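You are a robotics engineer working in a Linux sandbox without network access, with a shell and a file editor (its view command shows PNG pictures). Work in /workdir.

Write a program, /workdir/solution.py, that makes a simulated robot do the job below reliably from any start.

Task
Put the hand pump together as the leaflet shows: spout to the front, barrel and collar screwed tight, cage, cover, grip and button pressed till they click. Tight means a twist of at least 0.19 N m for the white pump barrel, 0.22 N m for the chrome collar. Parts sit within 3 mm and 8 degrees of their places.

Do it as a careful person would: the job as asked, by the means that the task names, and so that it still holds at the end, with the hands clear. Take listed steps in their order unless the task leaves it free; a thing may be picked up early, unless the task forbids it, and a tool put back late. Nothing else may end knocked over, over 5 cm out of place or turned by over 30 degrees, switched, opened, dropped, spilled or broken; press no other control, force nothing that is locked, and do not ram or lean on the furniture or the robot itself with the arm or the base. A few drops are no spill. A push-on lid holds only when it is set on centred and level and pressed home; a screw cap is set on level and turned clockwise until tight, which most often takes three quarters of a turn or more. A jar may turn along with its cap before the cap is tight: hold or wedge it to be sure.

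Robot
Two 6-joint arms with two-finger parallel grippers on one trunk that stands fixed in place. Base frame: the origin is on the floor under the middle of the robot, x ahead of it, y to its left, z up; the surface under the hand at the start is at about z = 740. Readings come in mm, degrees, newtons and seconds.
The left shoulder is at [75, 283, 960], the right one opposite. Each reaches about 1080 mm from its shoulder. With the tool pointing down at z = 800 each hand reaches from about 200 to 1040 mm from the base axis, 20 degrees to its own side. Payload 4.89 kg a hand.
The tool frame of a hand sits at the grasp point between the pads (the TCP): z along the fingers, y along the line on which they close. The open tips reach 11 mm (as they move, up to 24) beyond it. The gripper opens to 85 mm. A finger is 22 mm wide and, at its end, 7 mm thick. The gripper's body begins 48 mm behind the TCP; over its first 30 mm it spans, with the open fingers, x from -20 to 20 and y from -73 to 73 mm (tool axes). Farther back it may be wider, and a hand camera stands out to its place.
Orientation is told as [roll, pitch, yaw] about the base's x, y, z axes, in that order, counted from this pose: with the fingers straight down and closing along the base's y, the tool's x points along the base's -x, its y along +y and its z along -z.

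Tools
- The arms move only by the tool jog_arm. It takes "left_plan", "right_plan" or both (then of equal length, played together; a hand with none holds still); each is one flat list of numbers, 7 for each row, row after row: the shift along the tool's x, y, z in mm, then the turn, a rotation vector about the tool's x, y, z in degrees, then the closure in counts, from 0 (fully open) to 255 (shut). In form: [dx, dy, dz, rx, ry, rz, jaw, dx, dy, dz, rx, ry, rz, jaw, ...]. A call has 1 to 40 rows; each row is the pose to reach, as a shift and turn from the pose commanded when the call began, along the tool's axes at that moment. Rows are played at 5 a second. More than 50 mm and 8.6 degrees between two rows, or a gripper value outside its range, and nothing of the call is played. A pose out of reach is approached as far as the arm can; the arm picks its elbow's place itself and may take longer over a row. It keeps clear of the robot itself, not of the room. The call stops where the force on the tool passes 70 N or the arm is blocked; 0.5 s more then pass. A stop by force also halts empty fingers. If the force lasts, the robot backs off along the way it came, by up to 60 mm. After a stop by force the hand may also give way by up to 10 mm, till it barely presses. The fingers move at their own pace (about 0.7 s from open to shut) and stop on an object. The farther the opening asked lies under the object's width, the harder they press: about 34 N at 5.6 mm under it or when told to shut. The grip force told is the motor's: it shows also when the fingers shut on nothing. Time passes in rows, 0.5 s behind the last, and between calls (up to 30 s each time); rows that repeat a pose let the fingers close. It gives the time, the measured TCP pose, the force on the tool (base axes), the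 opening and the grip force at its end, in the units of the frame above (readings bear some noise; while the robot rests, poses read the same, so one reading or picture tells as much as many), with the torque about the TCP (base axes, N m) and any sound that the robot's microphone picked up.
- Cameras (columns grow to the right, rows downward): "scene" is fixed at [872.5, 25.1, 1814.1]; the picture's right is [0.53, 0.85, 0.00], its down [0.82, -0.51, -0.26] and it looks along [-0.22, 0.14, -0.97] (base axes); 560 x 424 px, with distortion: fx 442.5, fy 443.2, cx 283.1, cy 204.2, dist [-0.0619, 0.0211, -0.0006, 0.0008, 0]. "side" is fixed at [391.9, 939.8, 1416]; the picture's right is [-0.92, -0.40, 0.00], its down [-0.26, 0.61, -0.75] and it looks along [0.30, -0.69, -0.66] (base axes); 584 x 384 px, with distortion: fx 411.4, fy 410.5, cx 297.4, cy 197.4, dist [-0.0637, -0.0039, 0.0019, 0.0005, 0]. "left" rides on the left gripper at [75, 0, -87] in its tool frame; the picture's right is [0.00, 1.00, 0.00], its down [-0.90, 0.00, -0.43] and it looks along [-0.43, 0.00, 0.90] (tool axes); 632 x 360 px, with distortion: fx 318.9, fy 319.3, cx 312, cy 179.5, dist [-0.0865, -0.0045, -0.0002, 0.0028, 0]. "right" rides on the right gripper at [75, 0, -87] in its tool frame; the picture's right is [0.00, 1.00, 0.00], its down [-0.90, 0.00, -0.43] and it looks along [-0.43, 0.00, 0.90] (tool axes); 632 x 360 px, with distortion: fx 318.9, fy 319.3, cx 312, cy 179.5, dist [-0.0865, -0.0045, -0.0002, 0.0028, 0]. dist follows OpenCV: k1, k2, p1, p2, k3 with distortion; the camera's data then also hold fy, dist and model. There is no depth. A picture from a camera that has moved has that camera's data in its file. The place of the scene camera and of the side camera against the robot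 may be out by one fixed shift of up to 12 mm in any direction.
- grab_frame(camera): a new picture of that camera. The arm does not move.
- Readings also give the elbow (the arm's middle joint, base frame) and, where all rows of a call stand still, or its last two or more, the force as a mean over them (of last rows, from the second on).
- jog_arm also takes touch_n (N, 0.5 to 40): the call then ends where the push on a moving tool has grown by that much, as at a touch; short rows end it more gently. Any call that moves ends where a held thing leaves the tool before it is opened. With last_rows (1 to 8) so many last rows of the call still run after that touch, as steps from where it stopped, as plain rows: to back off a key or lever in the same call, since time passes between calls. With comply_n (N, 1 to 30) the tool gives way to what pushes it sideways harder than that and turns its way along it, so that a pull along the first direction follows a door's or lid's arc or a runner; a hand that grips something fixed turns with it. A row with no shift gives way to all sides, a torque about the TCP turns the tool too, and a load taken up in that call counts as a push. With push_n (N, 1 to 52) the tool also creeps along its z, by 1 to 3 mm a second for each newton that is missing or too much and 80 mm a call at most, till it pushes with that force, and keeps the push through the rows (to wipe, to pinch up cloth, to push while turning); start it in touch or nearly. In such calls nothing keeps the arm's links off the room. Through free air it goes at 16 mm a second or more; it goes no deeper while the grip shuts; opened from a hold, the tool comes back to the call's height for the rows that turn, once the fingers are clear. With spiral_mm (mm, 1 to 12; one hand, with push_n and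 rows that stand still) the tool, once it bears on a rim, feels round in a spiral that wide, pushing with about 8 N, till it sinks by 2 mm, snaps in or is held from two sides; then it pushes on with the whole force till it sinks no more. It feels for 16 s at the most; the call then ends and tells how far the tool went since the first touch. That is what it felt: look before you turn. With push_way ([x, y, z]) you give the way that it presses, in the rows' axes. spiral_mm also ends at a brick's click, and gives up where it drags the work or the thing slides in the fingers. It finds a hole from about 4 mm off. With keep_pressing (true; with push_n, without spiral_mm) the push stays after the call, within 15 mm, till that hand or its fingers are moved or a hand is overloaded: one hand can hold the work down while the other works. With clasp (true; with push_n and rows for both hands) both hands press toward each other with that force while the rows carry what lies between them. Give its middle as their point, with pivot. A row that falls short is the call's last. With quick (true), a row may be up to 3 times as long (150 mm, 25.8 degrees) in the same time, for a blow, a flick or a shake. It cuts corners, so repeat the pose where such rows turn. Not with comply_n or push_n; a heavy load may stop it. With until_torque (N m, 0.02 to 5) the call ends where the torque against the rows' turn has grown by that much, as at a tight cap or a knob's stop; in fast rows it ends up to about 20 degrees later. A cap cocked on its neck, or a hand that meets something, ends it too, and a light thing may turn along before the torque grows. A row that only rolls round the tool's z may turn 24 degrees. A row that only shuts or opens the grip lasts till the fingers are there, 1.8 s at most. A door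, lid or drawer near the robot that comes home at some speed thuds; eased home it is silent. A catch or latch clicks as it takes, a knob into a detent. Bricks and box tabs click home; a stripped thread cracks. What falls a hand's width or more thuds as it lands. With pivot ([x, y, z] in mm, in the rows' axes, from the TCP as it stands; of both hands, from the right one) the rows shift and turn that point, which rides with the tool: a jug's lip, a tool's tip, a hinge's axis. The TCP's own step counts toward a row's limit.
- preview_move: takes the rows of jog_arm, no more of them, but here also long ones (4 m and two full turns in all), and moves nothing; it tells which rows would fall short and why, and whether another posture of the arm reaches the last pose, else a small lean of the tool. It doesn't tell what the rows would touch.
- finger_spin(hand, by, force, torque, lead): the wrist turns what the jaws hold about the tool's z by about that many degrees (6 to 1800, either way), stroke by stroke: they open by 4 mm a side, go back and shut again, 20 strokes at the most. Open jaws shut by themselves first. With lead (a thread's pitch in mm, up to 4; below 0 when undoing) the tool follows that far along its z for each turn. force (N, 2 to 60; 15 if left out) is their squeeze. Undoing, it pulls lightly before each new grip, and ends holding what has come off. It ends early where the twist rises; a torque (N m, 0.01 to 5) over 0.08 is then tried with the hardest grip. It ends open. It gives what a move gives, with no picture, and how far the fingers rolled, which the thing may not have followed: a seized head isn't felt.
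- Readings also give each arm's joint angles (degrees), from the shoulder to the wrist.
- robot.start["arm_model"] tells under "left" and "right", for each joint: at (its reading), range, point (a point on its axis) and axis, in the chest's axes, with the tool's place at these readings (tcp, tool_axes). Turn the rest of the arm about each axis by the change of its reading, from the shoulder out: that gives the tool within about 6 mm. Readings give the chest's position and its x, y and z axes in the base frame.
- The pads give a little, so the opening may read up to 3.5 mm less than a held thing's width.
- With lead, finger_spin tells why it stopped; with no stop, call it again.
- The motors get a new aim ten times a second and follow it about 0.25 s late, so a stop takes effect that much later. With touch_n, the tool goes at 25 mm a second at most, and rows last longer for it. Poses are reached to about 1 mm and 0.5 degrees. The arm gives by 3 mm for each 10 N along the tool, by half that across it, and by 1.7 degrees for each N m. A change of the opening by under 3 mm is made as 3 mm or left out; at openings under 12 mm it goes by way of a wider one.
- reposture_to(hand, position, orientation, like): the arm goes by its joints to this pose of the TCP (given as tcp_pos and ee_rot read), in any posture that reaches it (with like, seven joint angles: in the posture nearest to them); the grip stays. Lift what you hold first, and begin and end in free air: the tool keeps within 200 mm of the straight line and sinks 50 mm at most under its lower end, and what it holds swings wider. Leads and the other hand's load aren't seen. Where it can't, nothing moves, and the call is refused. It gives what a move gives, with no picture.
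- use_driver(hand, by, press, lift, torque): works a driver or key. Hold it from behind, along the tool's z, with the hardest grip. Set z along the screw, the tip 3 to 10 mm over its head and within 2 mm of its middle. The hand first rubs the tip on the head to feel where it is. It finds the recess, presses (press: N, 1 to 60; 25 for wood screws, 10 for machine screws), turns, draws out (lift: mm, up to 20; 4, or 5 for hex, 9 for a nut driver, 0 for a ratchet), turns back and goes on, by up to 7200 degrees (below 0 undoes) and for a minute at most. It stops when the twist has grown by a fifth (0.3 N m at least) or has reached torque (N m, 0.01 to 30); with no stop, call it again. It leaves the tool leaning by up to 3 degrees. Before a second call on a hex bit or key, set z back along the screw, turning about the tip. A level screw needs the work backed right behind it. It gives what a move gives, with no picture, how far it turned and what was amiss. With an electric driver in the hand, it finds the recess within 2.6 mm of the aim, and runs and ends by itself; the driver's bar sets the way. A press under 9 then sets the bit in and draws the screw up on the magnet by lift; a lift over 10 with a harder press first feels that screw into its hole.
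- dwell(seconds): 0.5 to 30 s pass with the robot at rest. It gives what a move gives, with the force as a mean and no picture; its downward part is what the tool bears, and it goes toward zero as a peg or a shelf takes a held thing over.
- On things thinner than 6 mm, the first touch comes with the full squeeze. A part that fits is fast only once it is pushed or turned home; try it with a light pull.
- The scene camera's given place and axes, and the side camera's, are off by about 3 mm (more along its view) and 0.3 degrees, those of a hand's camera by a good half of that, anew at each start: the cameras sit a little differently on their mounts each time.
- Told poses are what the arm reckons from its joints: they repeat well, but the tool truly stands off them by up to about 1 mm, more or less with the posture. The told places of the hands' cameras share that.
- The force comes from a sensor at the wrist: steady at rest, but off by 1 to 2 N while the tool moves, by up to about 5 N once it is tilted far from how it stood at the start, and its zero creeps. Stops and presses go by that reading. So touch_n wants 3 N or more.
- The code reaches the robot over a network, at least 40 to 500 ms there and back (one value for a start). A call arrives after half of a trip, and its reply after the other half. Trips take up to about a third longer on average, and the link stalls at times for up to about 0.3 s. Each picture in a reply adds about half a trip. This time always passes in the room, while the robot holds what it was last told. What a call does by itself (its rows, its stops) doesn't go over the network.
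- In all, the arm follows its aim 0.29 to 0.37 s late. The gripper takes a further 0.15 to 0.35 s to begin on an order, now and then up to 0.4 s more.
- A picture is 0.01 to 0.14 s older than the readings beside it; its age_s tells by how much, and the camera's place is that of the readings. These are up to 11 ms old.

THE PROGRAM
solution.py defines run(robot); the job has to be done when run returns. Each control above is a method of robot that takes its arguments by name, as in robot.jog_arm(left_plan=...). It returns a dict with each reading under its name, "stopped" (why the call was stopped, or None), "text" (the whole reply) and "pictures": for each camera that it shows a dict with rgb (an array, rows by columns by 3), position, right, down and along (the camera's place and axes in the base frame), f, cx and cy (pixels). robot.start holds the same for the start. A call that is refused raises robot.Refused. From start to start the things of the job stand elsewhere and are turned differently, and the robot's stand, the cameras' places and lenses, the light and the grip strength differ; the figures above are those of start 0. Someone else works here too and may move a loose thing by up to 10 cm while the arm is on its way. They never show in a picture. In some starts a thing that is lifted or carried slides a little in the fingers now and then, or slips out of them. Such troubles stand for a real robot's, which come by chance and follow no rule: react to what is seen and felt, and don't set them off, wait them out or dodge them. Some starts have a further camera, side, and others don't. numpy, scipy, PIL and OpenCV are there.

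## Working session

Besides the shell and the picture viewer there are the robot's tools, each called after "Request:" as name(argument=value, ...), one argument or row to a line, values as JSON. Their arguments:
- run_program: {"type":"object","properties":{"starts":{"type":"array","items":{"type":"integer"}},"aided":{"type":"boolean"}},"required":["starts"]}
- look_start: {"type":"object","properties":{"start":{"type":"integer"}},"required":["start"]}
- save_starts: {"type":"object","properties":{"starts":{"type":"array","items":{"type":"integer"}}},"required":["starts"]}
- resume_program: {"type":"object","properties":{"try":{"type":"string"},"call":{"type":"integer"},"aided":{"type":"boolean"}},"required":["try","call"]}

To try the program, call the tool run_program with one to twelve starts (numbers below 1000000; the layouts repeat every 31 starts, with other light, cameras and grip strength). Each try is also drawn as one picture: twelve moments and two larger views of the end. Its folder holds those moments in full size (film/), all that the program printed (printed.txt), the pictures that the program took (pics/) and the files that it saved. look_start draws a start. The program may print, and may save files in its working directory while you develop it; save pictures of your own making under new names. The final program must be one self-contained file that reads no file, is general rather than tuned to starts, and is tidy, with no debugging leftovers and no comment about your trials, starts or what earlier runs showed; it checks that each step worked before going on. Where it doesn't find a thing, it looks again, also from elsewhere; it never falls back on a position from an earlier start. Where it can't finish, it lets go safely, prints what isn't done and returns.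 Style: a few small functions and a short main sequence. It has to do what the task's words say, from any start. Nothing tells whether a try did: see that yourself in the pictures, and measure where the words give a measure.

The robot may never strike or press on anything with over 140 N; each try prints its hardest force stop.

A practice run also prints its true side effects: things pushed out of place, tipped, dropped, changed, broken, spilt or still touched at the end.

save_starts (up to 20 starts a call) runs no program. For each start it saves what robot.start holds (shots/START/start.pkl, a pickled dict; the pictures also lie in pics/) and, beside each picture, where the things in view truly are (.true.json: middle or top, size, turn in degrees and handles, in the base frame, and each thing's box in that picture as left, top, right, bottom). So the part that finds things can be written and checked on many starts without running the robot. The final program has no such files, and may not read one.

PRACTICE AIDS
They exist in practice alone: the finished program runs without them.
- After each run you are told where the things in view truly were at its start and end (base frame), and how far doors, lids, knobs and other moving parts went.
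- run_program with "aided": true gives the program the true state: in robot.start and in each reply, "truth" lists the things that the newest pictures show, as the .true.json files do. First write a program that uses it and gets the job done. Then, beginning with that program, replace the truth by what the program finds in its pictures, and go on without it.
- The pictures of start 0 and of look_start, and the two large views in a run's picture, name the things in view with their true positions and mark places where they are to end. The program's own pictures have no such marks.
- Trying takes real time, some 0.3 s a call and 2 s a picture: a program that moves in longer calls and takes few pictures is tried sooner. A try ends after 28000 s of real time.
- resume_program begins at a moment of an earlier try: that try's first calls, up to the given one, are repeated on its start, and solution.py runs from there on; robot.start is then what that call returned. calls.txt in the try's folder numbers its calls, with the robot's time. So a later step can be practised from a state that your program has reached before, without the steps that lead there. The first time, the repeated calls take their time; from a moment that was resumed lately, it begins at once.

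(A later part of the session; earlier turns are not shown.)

```bash
cd /workdir; wc -l src/*; cat src/h_job.py
```

```text
  216 src/a_shapes.py
   81 src/b_models.py
  207 src/c_vision.py
  285 src/d_find.py
  147 src/e_room.py
  196 src/f_arm.py
  138 src/g_plan.py
  330 src/h_job.py
   37 src/z_main.py
 1637 total
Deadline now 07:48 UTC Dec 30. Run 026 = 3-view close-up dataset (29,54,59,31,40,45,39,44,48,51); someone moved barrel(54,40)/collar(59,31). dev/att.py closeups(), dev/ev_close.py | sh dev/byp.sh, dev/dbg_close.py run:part
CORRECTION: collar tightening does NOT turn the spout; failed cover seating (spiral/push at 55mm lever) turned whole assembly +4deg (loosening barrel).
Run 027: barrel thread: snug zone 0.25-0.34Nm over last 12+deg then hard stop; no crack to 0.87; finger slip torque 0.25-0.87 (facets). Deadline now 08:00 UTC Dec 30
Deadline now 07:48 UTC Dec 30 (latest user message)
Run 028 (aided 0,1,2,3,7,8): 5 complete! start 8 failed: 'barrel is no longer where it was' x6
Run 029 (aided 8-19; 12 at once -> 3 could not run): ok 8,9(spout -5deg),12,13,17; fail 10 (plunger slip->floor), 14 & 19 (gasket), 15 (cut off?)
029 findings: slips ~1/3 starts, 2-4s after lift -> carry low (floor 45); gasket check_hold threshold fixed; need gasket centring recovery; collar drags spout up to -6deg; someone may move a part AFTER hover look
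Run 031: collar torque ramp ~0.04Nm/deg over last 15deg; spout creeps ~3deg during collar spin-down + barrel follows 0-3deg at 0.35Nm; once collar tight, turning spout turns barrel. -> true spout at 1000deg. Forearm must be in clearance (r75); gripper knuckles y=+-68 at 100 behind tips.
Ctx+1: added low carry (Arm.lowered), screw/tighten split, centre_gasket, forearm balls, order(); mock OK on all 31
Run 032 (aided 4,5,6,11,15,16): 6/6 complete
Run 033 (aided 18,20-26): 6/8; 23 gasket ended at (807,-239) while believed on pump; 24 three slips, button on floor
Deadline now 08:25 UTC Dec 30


# ---------------------------------------------------------------- looking round

SURVEY = {"right": [(690, -100, 1080, 25.5), (690, -260, 1080, 25.5), (760, -260, 1060, 0), (760, -100, 1060, 0)],
          "left": [(690, y, 1080, 25.5) for y in (560, 400, 240, 80)] + [(725, 80, 1127, 0), (725, 240, 1127, 0)]}


def survey(arms, aside=0):
    """Looks over the whole table with both hand cameras and notes what stands where."""
    views = []
    for arm in arms[::-1]:
        own = []
        for x, y, z, pitch in SURVEY[arm.side]:
            R = about("y", pitch) @ DOWN
            arm.travel(arm.raised(pose([x, y + aside, z] - R @ CAMERA[:3, 3], R), 0, 0), OPEN)
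            own.append(arm.look())
        arm.camera.balance(own)
        views += own
    arms[0].room.study(views)
    return views


def sight_in(arm, shape, T, point):
    """Looks at a point of a thing from all round, which fixes both the thing's pose and the camera's place on the hand."""
    views = []
    for yaw, height in ((0, 75), (-70, 55), (-145, 85), (0, 125), (70, 85), (145, 55)):
        tools = pose(carry(T, point) + np.outer(height + np.arange(0, 80, 10), UP), about("z", yaw) @ DOWN)
        usable = (arm.reach(tools) > 0) & (arm.clearance(tools, OPEN, horizon=15) > 12)
        if usable.any():
            arm.travel(tools[usable.argmax()], OPEN)
            views.append(arm.look())
    if len(views) > 2:
        T, = calibrate([shape], [centre_camera(shape, T, views)], views, (4, 3, 2, 2, 2))
    if len(views) < 3 or edge_support(shape, T, views) < 0.3:
        raise Trouble(f"the {arm.side} camera can't be sighted in")
    return T


def get_bearings(arms):
    """Finds everything, and fixes the cameras' places and the pump's axis."""
    (left, right), room = arms, arms[0].room
    views = survey(arms)
    room.base = sight_in(left, BASE, room.base, 45 * UP)
    sight_in(right, BOARD, room.board, BOARD.corners.min(0) + 20 * UP)
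    room.study(views)


def look_at(arms, part, back, point=None):
    """Three views of the place where a part was last seen."""
    point = carry(arms[0].room.parts[part], part.shape.middle if point is None else point)
    for arm in sorted(arms, key=lambda arm: norm(point[:2] - arm.pan[:2]) - 150 * arm.sign - 1e3 * arm.sign * (point[2] > 820)):
        views = []
        while len(views) < 3 and (T := vantage(arm, point, part, views, back)) is not None:
            arm.travel(T, OPEN)
            views.append(arm.look())
        if views:
            return views
    raise Trouble(f"no camera gets near the {part.name}")


def locate(arms, part):
    """Finds a loose part afresh: where it was, then farther round, then on the whole table."""
    room = arms[0].room
    for aside in (0, 0, 60, -50, 30, -25):
        if part not in room.parts:
            survey(arms, aside)
        if part in room.parts:
            views = look_at(arms, part, 70)
            if room.inspect(part, views):
                room.review(views)
                return views
            views += look_at(arms, part, 170)
            region = room.around(part, 160)
            del room.parts[part]
            room.parts.update(room.search([part], views, region, 4))
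    raise Lost(f"the {part.name} is nowhere to be seen")


def sight_spout(arms):
    """Measures how the spout is turned on the barrel, and where its valve seat is."""
    room = arms[0].room
    views = look_at(arms, SPOUT, 70, [SPOUT_SEAT, 0, 36])
    hiding = [(part.shape, room.parts[part]) for part in room.fitted if part is not SPOUT]
    starts = room.home(SPOUT) @ pose([0, 0, 0], about("z", np.arange(-21, 21.1, 3)))
    fits = [fit(SPOUT.shape, T, views, (1, 1, 0.5, 0.01, 0.01, 3), hiding=hiding) for T in starts]
    T = max(fits, key=lambda T: edge_support(SPOUT.shape, T, views, hiding))
    room.parts[SPOUT] = fit(Shape(SPOUT.shape.bodies[1]), T, views, (1, 1, 0.3, 0.01, 0.01, 0.01), (2, 2), hiding=hiding)
    return departure(T, room.home(SPOUT))[5]


# ---------------------------------------------------------------- handling

def pick(arm, part, grasp, there, views):
    """Takes a part and lifts it; views are those that showed where it lies."""
    room, T = arm.room, arm.room.parts[part]
    room.failed_grasps.append(T @ grasp)
    arm.travel(backed(T @ grasp, HOVER), opening_for(part))
    if views:
        views = [arm.look()] + [view for view in views if view.camera is arm.camera]
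        T = fit(part.shape, T, views, (2, 2, 0.01, 0.01, 0.01, 2), (4, 3, 2, 2))
        if edge_support(part.shape, T, views[:1]) < 0.32:
            raise Trouble(f"the {part.name} is no longer where it was")
    goal = T @ grasp
    arm.slide(backed(goal, 25))
    arm.feel(shifted(goal, -2 * part.thin * UP), 1.5 + 2.5 * part.thin, 4, 9)
    if norm(arm.tool[:3, 3] - goal[:3, 3]) > 3.5:
        raise Trouble(f"the fingers met something on their way to the {part.name}")
    arm.grip(max(part.width - 8, 0))
    if not arm.holds or not -2.5 - 4.7 * (part is SEAL) < arm.width - part.width < 2.5:
        raise Trouble(f"the fingers did not get the {part.name}")
    off = departure(np.linalg.inv(arm.tool) @ T, np.linalg.inv(grasp)) * [part is not GASKET, 0, 1, 0, 1, 1]
    arm.load = part, nudge(np.linalg.inv(there), off, np.linalg.inv(there)[:3, 3])
    if not room.threaded(part):
        arm.slide(shifted(arm.aim, LIFT * UP))
    room.failed_grasps.clear()


def check_hold(arm):
    """Looks whether the part has slid in the fingers, and notes how it lies in them now. The gasket swings in its pinch."""
    (part, held), view = arm.load, arm.look()
    T = arm.tool @ held
    if part is GASKET:
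        slides, spread, axes = np.outer(np.arange(-7.5, 8, 2.5), T[:3, 0]), (2, 0.7, 0.3, 1.5, 4, 0.1), T[:3, :3]
    else:
        across = unit(np.cross(arm.tool[:3, 1], UP))
        axes = np.c_[across, arm.tool[:3, 1], np.cross(across, arm.tool[:3, 1])]
        slides, spread = np.outer((0, 3, 6, 9), -UP), (0.3, 0.3, 1.5, 0.5, 3, 1)
    fits = [fit(part.shape, shifted(T, slid), [view], spread, (5, 4, 3, 2), axes) for slid in slides]
    scores = [edge_support(part.shape, U, [view]) - 0.006 * norm(slid) * (part is not GASKET) for slid, U in zip(slides, fits)]
    U = fits[np.argmax(scores)]
    if max(scores) > 0.3 and norm(carry(U, part.shape.corners) - carry(T, part.shape.corners)).max() > 2 * (part is not GASKET):
        arm.load = part, np.linalg.inv(arm.tool) @ U


def tool_for(arm, place):
    return place @ np.linalg.inv(arm.load[1])


def release(arm):
    part, held = arm.load
    arm.room.parts[part], arm.load = arm.tool @ held, None
    arm.grip(opening_for(part) - 3)
    arm.slide(backed(arm.aim, HOVER - 10))


def set_down(arm, place):
    arm.travel(tool_for(arm, shifted(place, LIFT * UP)))
    check_hold(arm)
    arm.slide(tool_for(arm, shifted(place, 14 * UP)))
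    arm.feel(tool_for(arm, shifted(place, -4 * UP)), 6, 4, 9)
    release(arm)


def landing(room, part):
    """The pose at which a part is let go. The gasket, held by its wall, is hooked over the barrel's top."""
    if part is not GASKET:
        return room.home(part)
    T = shifted(room.home(part), (room.entry(part) + 1 - room.home(part)[2, 3]) * UP)
    return nudge(T, np.r_[0, 0, 0, 6 * T[:3, 0]], carry(T, [0, GASKET_WALL, 0]))


def fetch(arms, part):
    """Gets a part into the left hand, upright; if it lies amiss or too far off, it is moved first."""
    left, room = arms[0], arms[0].room
    for _ in range(6):
        views = [] if room.standoff(part) < np.inf else locate(arms, part)
        if tilt(room.parts[part]) < 1:
            way = plan(left, part, fitting_grasps(part), landing(room, part)[None], 0)[1]
            if way:
                return pick(left, part, *way[:2], views)
        move(arms, part, views)
    raise Trouble(f"the {part.name} can't be brought upright")


def make_room(arms):
    """Moves the parts aside that the growing pump would hem in."""
    room = arms[0].room
    for part in PARTS[PARTS.index(GASKET):]:
        if part in room.parts and room.crowded(carry(room.parts[part], part.shape.middle)[:2]):
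            move(arms, part, locate(arms, part))


def move(arms, part, views):
    """Puts a part on a free spot: upright in the left arm's reach, or a step nearer to that."""
    best = (-np.inf, None, None)
    for option in plan_move(arms, part):
        best = max(best, option, key=lambda o: o[0])
        if best[0] > 0:
            break
    if best[1] is None:
        raise Trouble(f"there is no way to take the {part.name}")
    _, arm, (grasp, there, place) = best
    pick(arm, part, grasp, there, views)
    set_down(arm, place)


# ---------------------------------------------------------------- fitting

SEATED = 2.4


def seat(arm, part):
    """Lowers the held part onto the pump as far as it goes; where it meets a rim, it tries a little aside."""
    room = arm.room
    place = landing(room, part)
    over = room.entry(part) - place[2, 3] + 5 * (part is GASKET)
    arm.travel(tool_for(arm, shifted(place, (over + 22) * UP)))
    check_hold(arm)
    for radius, way in [(0, 0), *itertools.product((1.4, 2.8), (0, 180, 60, 240, 120, 300))]:
        goal = tool_for(arm, shifted(place, about("z", float(way))[:, 0] * radius))
        arm.slide(shifted(goal, (over + 5) * UP))
        arm.feel(shifted(goal, -4 * UP), 4 + part.proud)
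        if (arm.tool @ arm.load[1])[2, 3] < room.home(part)[2, 3] + part.proud:
            return
        arm.slide(shifted(goal, (over + 8) * UP), touch=15)
        if arm.stopped:
            return
    raise Trouble(f"the {part.name} does not go on")


def from_above(T, height, opening, yaw=0.0):
    """The tool pose that has the finger tips at a height on the axis of a pose."""
    return pose(T[:3, 3] + (height + tip_reach(opening)) * UP, about("z", yaw) @ DOWN)


def screw(arm, part, by):
    """Turns a part on its thread by some degrees at most, lets go of it, and tells whether it got tight."""
    arm.room.parts[part], arm.load = arm.room.home(part), None
    arm.order(arm.robot.finger_spin, hand=arm.side, by=by, force=30, torque=part.twist, lead=2)
    arm.aim, arm.opening, tight = arm.tool, arm.width, "rose to the torque" in arm.stopped
    arm.slide(backed(arm.aim, HOVER - 10))
    return tight


def tighten(arm, part):
    """Takes a part that is screwed most of the way down, and turns it until the twist is reached."""
    grasp = from_above(arm.room.home(part), part.tips, part.width)
    arm.travel(backed(grasp, HOVER), opening_for(part) + 6)
    arm.feel(grasp, 2, step=9)
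    if norm(arm.tool[:3, 3] - grasp[:3, 3]) > 4 or not screw(arm, part, 720):
        raise Trouble(f"the {part.name} does not get tight")


def centre_gasket(arm):
    """Shuts the fingers round the barrel's top from two sides, so that a gasket which hangs there drops down."""
    home, height = arm.room.home(BARREL), BARREL.shape.height
    for yaw in (0.0, 90.0):
        arm.travel(from_above(home, height + 20, OPEN, yaw), OPEN)
        arm.feel(from_above(home, height - 6, OPEN, yaw), 2, step=9)
        arm.grip(55)
        arm.grip(OPEN)


def push_home(arm, part):
    """Pushes on a part with the finger tips, until it clicks if it should, and notes how high it then stands."""
    room, home = arm.room, arm.room.home(part)
    down = from_above(home, part.top, part.straddle)
    start = max(room.entry(part) - home[2, 3] + 3, 12) if part.straddle else 12
    room.parts[part] = home
    if part is GASKET:
        centre_gasket(arm)
    arm.travel(shifted(down, (start + 12) * UP), part.straddle)
    arm.slide(shifted(down, start * UP))
    arm.feel(shifted(down, -5 * UP), 6.5, 7)
    for force in (22, 36, 50) if part.clicks else (15,):
        height = arm.tool[2, 3] - down[2, 3]
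        if -SEATED < height < part.proud and (not arm.clicked if part.clicks else height > 1.5 and not part.twist):
            arm.play(np.array([arm.aim] * 8), push_n=force)
            arm.slide(shifted(down, (height + 5) * UP))
            arm.feel(shifted(down, -5 * UP), 6.5, 7)
    room.parts[part] = shifted(home, (arm.tool[2, 3] - down[2, 3]) * UP)
    arm.slide(shifted(down, (start + 12) * UP))
    if room.standoff(part) < -SEATED:
        room.drop(part)


def install(arms, part):
    """Fits one part and checks that it is home. One that was left on the pump is felt for first."""
    left, room = arms[0], arms[0].room
    if room.standoff(part) < np.inf:
        push_home(left, part)
    if room.standoff(part) > SEATED:
        fetch(arms, part)
        if not room.threaded(part):
            seat(left, part)
        if part.twist:
            screw(left, part, 980)
        else:
            release(left)
        push_home(left, part)
    if room.standoff(part) > SEATED:
        raise Trouble(f"the {part.name} is not on its seat")
    if part.clicks and not left.clicked:
        raise Trouble(f"the {part.name} has not clicked")
    room.parts[part], left.clicked = room.home(part), False
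    room.fitted.append(part)


def true_spout(arms):
    """Turns the spout back to the front if the collar has dragged it along."""
    left, room = arms[0], arms[0].room
    for tolerance in (1.2, 1.2, 2, 3):
        if abs(sight_spout(arms)) < tolerance:
            return
        grasps = pose([82, 0, 14 + tip_reach(20)], about("z", [0.0, 180]) @ DOWN)
        grasp = grasps[np.argmax(ease(left, SPOUT, room.parts[SPOUT] @ grasps, 34))]
        left.travel(backed(room.parts[SPOUT] @ grasp, HOVER), 34)
        left.feel(room.parts[SPOUT] @ grasp, 2)
        left.grip(18)
        left.slide(room.home(SPOUT) @ grasp)
        left.grip(34)
        left.slide(backed(left.aim, HOVER))
    raise Trouble("the spout does not point to the front")


def recover(arm):
    """Gets a hand away from where it is, and sets down what it holds."""
    if arm.load:
        part, held = arm.load
        arm.slide(shifted(arm.aim, HOVER * UP))
        spots = arm.room.spots(part, [arm])
        places, worth = next(resting_places(part, spots, True, arm.pan))
        load, arm.load = arm.load, None
        worth = worth + ease(arm, part, places @ np.linalg.inv(held), opening_for(part))
        arm.load = load
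        set_down(arm, places[worth.argmax()])
    elif arm.clearance(arm.aim[None], arm.width, horizon=16)[0] < 15:
        arm.grip(min(max(arm.opening, arm.width) + 8, OPEN))
        arm.slide(backed(arm.aim, HOVER - 10))
```

```bash
cd /workdir; cat src/f_arm.py src/z_main.py
```

```text
# ---------------------------------------------------------------- the arms

OPEN, UPPER_ARM, FOREARM = 85.0, 425.0, 392.2
HAND = np.array([(0, 0, -88, 44), (0, 0, -135, 45), (0, 0, -185, 48), (75, 0, -87, 32), (45, 0, -112, 32)], float)


@functools.cache
def finger_points(width):
    bodies = fingers(width).bodies
    return np.vstack([b.corners for b in bodies]
                     + [line for k, b in enumerate(bodies) for line, _ in b.outline(None, 5 if k < 2 else 18, ())])


class Arm:
    """An arm: aim is the pose it was told, tool the pose it reads, and load the part it holds with its pose in the tool."""

    def __init__(self, robot, side, room):
        self.robot, self.side, self.room, self.camera = robot, side, room, Camera()
        self.sign = 1 if side == "left" else -1
        self.pan = np.array([60.0, 420.0 * self.sign, robot.start["chest position"][2]])
        self.rest = pose([520, 540 * self.sign, 1060], DOWN)
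        self.opening, self.load, self.clicked, self.other = OPEN, None, False, None
        self.read(robot.start)
        self.aim = self.tool

    def read(self, reply):
        rotation = Rotation.from_euler("xyz", reply[self.side + "_ee_rot"], degrees=True).as_matrix()
        self.tool = pose(reply[self.side + "_tcp_pos"], rotation @ DOWN)
        self.width, self.stopped = reply[self.side + "_grip_width"], reply["stopped"] or ""
        self.holds = self.width > 2 and reply[self.side + "_grasp_force"] > 3
        self.clicked |= any(word in reply["text"].partition("heard:")[2].partition("\n")[0] for word in ("snap", "click"))

    def order(self, control, **arguments):
        try:
            self.read(control(**arguments))
        except self.robot.Refused as refusal:
            raise Trouble(f"the robot refused: {refusal}") from None

    def wrist(self, position, axis):
        """The direction from which the last joint counts, and the places of the wrist's three joints."""
        last = position - 242 * axis
        x, y = np.moveaxis((last - self.pan)[..., :2], -1, 0)
        heading = np.arctan2(y, x) + self.sign * np.arcsin(np.minimum(134 / np.hypot(x, y), 1))
        side = np.stack([-np.sin(heading), np.cos(heading), 0 * heading], -1)
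        zero = unit(np.cross(side, axis))
        return zero, np.stack([last, last + 99.7 * zero, last + 99.7 * zero + 134 * self.sign * side], -2)

    def spin(self, T):
        """The angle of the last joint."""
        zero = self.wrist(T[..., :3, 3], T[..., :3, 2])[0]
        return np.degrees(np.arctan2(-np.sum(zero * T[..., :3, 1], -1), np.sum(zero * T[..., :3, 0], -1)))

    def reach(self, T):
        """How much reach is left at a pose; below 0 if the arm can't get there."""
        left = UPPER_ARM + FOREARM - 5 - norm(self.wrist(T[..., :3, 3], T[..., :3, 2])[1][..., 2, :] - self.pan)
        return np.where((abs(self.spin(T)) < 169) & (tilt(T) > 123), left, -1)

    def balls(self, T):
        """The middles and radii of balls round the hand's body, the wrist and the forearm."""
        joints = self.wrist(T[..., :3, 3], T[..., :3, 2])[1]
        back, far = unit(self.pan - joints[..., 2:, :]), norm(self.pan - joints[..., 2:, :])[..., None]
        cosine = np.clip((far ** 2 + FOREARM ** 2 - UPPER_ARM ** 2) / (2 * FOREARM * far), -1, 1)
        way = cosine * back + np.sqrt(1 - cosine ** 2) * unit(UP - back * back[..., 2:])
        forearm = joints[..., 2:, :] + np.arange(0, 211, 70)[:, None] * way
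        return np.concatenate([carry(T, HAND[:, :3]), joints[..., :2, :], forearm], -2), np.r_[HAND[:, 3], 55, 55, [72] * 4]

    def clearance(self, T, width, without=(), horizon=8):
        """How far the arm and its load stay from the room at a stack of poses."""
        points = finger_points(round(width))
        if self.load:
            part, held = self.load
            points, without = np.vstack([points, carry(held, part.shape.skin[0][:120])]), [part]
        middles, radii = self.balls(T)
        body = self.room.distance(middles, radii.max() + horizon, without) - radii
        return np.minimum(self.room.distance(carry(T, points), horizon, without).min(-1), body.min(-1))

    def leg(self, a, b, fineness=1):
        """Poses a row apart from a to b, with the last joint turning the way that its range allows."""
        def between(t):
            position, axis = (np.outer(1 - t, a[:3, k]) + np.outer(t, b[:3, k]) for k in (3, 2))
            axis, spin = unit(axis), np.radians(np.interp(t, (0, 1), (self.spin(a), self.spin(b))))[:, None]
            zero = self.wrist(position, axis)[0]
            x = np.cos(spin) * zero + np.sin(spin) * np.cross(axis, zero)
            return pose(position, np.stack([x, np.cross(axis, x), axis], -1))

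        rough = Rotation.from_matrix(between(np.linspace(0, 1, 13))[:, :3, :3])
        turned = 12 * np.degrees((rough[1:] * rough[:-1].inv()).magnitude().max())
        stride = 46 if not self.load else 9 if self.load[0] is BALL else 18
        rows = int(max(norm(b[:3, 3] - a[:3, 3]) / stride, turned / 7.8)) + 1
        return between(np.linspace(0, 1, rows * fineness + 1)[1:])

    def raised(self, T, height, pull):
        """A pose lifted to a height and drawn in toward the shoulder, as far as asked or as its reach needs."""
        inward = unit((self.pan - T[:3, 3]) * [1, 1, 0])
        options = shifted(T, UP * max(height - T[2, 3], 0) + np.outer(np.arange(pull, 300, 10), inward))
        return options[np.argmax(self.reach(options) > 3)]

    def route(self, goal, width):
        """The shortest way to a pose that keeps off the room: up, across and down."""
        hang = carry(self.load[1], self.load[0].shape.corners)[:, 2].max() if self.load else 0
        heights = TABLE + max(hang, 24) + np.arange(65 if self.load else 115, 330, 25)
        near = norm(goal[:2, 3] - self.aim[:2, 3]) < 45
        best, least = None, np.inf
        for back, height, pull in itertools.product((0, 70), [0] * bool(near) + list(heights), (0, 90)):
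            if back and best:
                break
            out, over = backed(self.aim, back), backed(goal, back)
            keys = [self.aim, out, self.raised(out, height, pull), self.raised(over, height, pull), over, goal]
            legs = [(a, b) for a, b in itertools.pairwise(keys) if not np.allclose(a, b)] or [(goal, goal)]
            path = np.concatenate([self.leg(a, b, 2 if self.load else 3) for a, b in legs])
            if len(path) < least and self.reach(path[3:]).min(initial=0) >= 0:
                gaps = self.clearance(path, width, horizon=16)
                cost = len(path) + np.sum(np.maximum(15 - gaps, 0) ** 2) / 6
                if cost < least and gaps.min() > min(gaps[0], 1.5) - 0.5:
                    best, least = legs, cost
        if best is None:
            raise Trouble(f"there is no free way for the {self.side} arm")
        path = np.concatenate([rows for a, b in best for rows in (self.leg(a, b), b[None])] + [goal[None]])
        return self.lowered(path, width) if self.load else path

    def lowered(self, path, width):
        """A way made to run as low as the room allows, so that the load can't fall far."""
        (part, held), keys = self.load, np.concatenate([self.aim[None], path])
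        spare = carry(keys @ held, part.shape.corners)[..., 2].min(1) - TABLE - 45
        sinks = np.minimum.outer(spare.clip(0), np.arange(0, 200, 10))
        options = shifted(keys[:, None], -sinks[..., None] * UP)
        free = (self.clearance(options, width, horizon=20) > 19) & (self.reach(options) > 0)
        lowest = keys[:, 2, 3] - np.max(sinks * np.cumprod(free, 1), 1)
        lowest[[0, -1]] = keys[[0, -1], 2, 3]
        heights = np.max(lowest - 2 * norm(keys[:, None, :2, 3] - keys[:, :2, 3]), 1)
        keys = shifted(keys, np.outer(np.minimum(heights - keys[:, 2, 3], 0), UP))
        low = np.concatenate([self.leg(a, b) for a, b in itertools.pairwise(keys) if not np.allclose(a, b)] + [path[-2:]])
        gaps = [self.clearance(way, width, horizon=12).min() for way in (low, path)]
        return low if gaps[0] >= gaps[1] - 0.5 else path

    def play(self, path, **options):
        """Runs through poses until they end or the robot stops."""
        while len(path):
            steps = np.linalg.inv(self.aim) @ path[:40]
            turns = Rotation.from_matrix(steps[:, :3, :3]).as_rotvec(degrees=True)
            count = max(1, np.argmin(np.append((norm(turns) < 170) & (norm(np.diff(turns, axis=0, prepend=0)) < 8.5), False)))
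            rows = np.c_[steps[:count, :3, 3], turns[:count], np.full(count, np.clip((85.3 - self.opening) / 0.335, 0, 255))]
            self.order(self.robot.jog_arm, **{self.side + "_plan": rows.ravel().tolist()}, **options)
            self.follow(path[count - 1])
            if self.load and ("left the tool" in self.stopped or not self.holds):
                part, held = self.load
                self.room.parts[part], self.load = self.tool @ held, None
                if self.room.standoff(part) == np.inf:
                    self.room.drop(part)
                raise Trouble(f"the {part.name} slipped out of the fingers")
            path = path[:0] if self.stopped else path[count:]

    def follow(self, goal):
        """Keeps track of the pose that the arm was told, which its readings only scatter round."""
        if "row's line" in self.stopped:
            way = unit(goal[:3, 3] - self.aim[:3, 3])
            goal = pose(self.aim[:3, 3] + way * (way @ (self.tool[:3, 3] - self.aim[:3, 3])), goal[:3, :3])
        off = departure(self.tool, goal)
        adrift = norm(off[:3]) > 2 or norm(off[3:]) > 2 or "now the measured" in self.stopped
        self.aim = self.tool if adrift else nudge(goal, off * (0 if self.stopped else 0.25), goal[:3, 3])

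    def travel(self, goal, opening=None):
        """Goes to a pose through free air, once the other arm is out of the way."""
        if goal is not self.rest and norm(self.other.aim[:3, 3] - self.other.rest[:3, 3]) > 10:
            self.other.travel(self.other.rest)
        path = self.route(goal, self.width if opening is None else opening)
        self.opening = self.opening if opening is None else opening
        self.play(path)
        if self.stopped or norm(self.tool[:3, 3] - goal[:3, 3]) > 5:
            raise Trouble(f"the {self.side} arm did not get where it should: {self.stopped}")

    def slide(self, goal, touch=None, step=9.0):
        """Goes straight to a pose; with a touch force it feels its way, and slowly at the end."""
        way = departure(goal, self.aim)
        length = max(norm(way[:3]), 0.1)
        marks = np.r_[0:8:2.5, 10:length:step] if touch else np.r_[0, 0:length:min(15 if self.load else 30, 7 * length / (norm(way[3:]) + 0.1))]
        path = np.array([nudge(self.aim, way * (1 - mark / length), self.aim[:3, 3]) for mark in marks[marks < length][::-1]])
        self.play(path, **({"touch_n": touch} if touch else {}))

    def feel(self, goal, least, touch=5, step=3.5):
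        """Feels its way toward a pose; a touch more than the least distance short of it is made sure of."""
        for _ in range(3):
            before = self.tool
            self.slide(goal, touch, step)
            if norm(self.tool[:3, 3] - goal[:3, 3]) < least or norm(self.tool[:3, 3] - before[:3, 3]) < 1.5:
                break

    def grip(self, opening):
        self.opening = opening
        self.play(self.aim[None])

    def look(self):
        picture = self.robot.grab_frame(camera=self.side)["pictures"][self.side]
        return self.room.hide(View(picture, self.camera, self.tool, self.width))


def persist(arms, step, *what):
    """Tries a step again after trouble, a few times."""
    for left in range(5, -1, -1):
        try:
            return step(*what)
        except Trouble as trouble:
            print(trouble)
            for arm in arms:
                with contextlib.suppress(Trouble):
                    recover(arm)
            if not left:
                raise


def run(robot):
    room = Room()
    left, right = arms = [Arm(robot, side, room) for side in ("left", "right")]
    left.other, right.other = right, left
    try:
        persist(arms, get_bearings, arms)
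        persist(arms, make_room, arms)
        for part in PARTS:
            if part is VALVE:
                persist(arms, sight_spout, arms)
            persist(arms, install, arms, part)
            if part is COLLAR:
                persist(arms, true_spout, arms)
            if part.twist:
                persist(arms, tighten, left, part)
        print("The pump is put together.")
    except (Trouble, Lost) as trouble:
        print(f"Stopped: {trouble}. Not done:", ", ".join(part.name for part in PARTS if part not in room.fitted))
    for arm in arms:
        with contextlib.suppress(Trouble):
            arm.travel(arm.rest)
```

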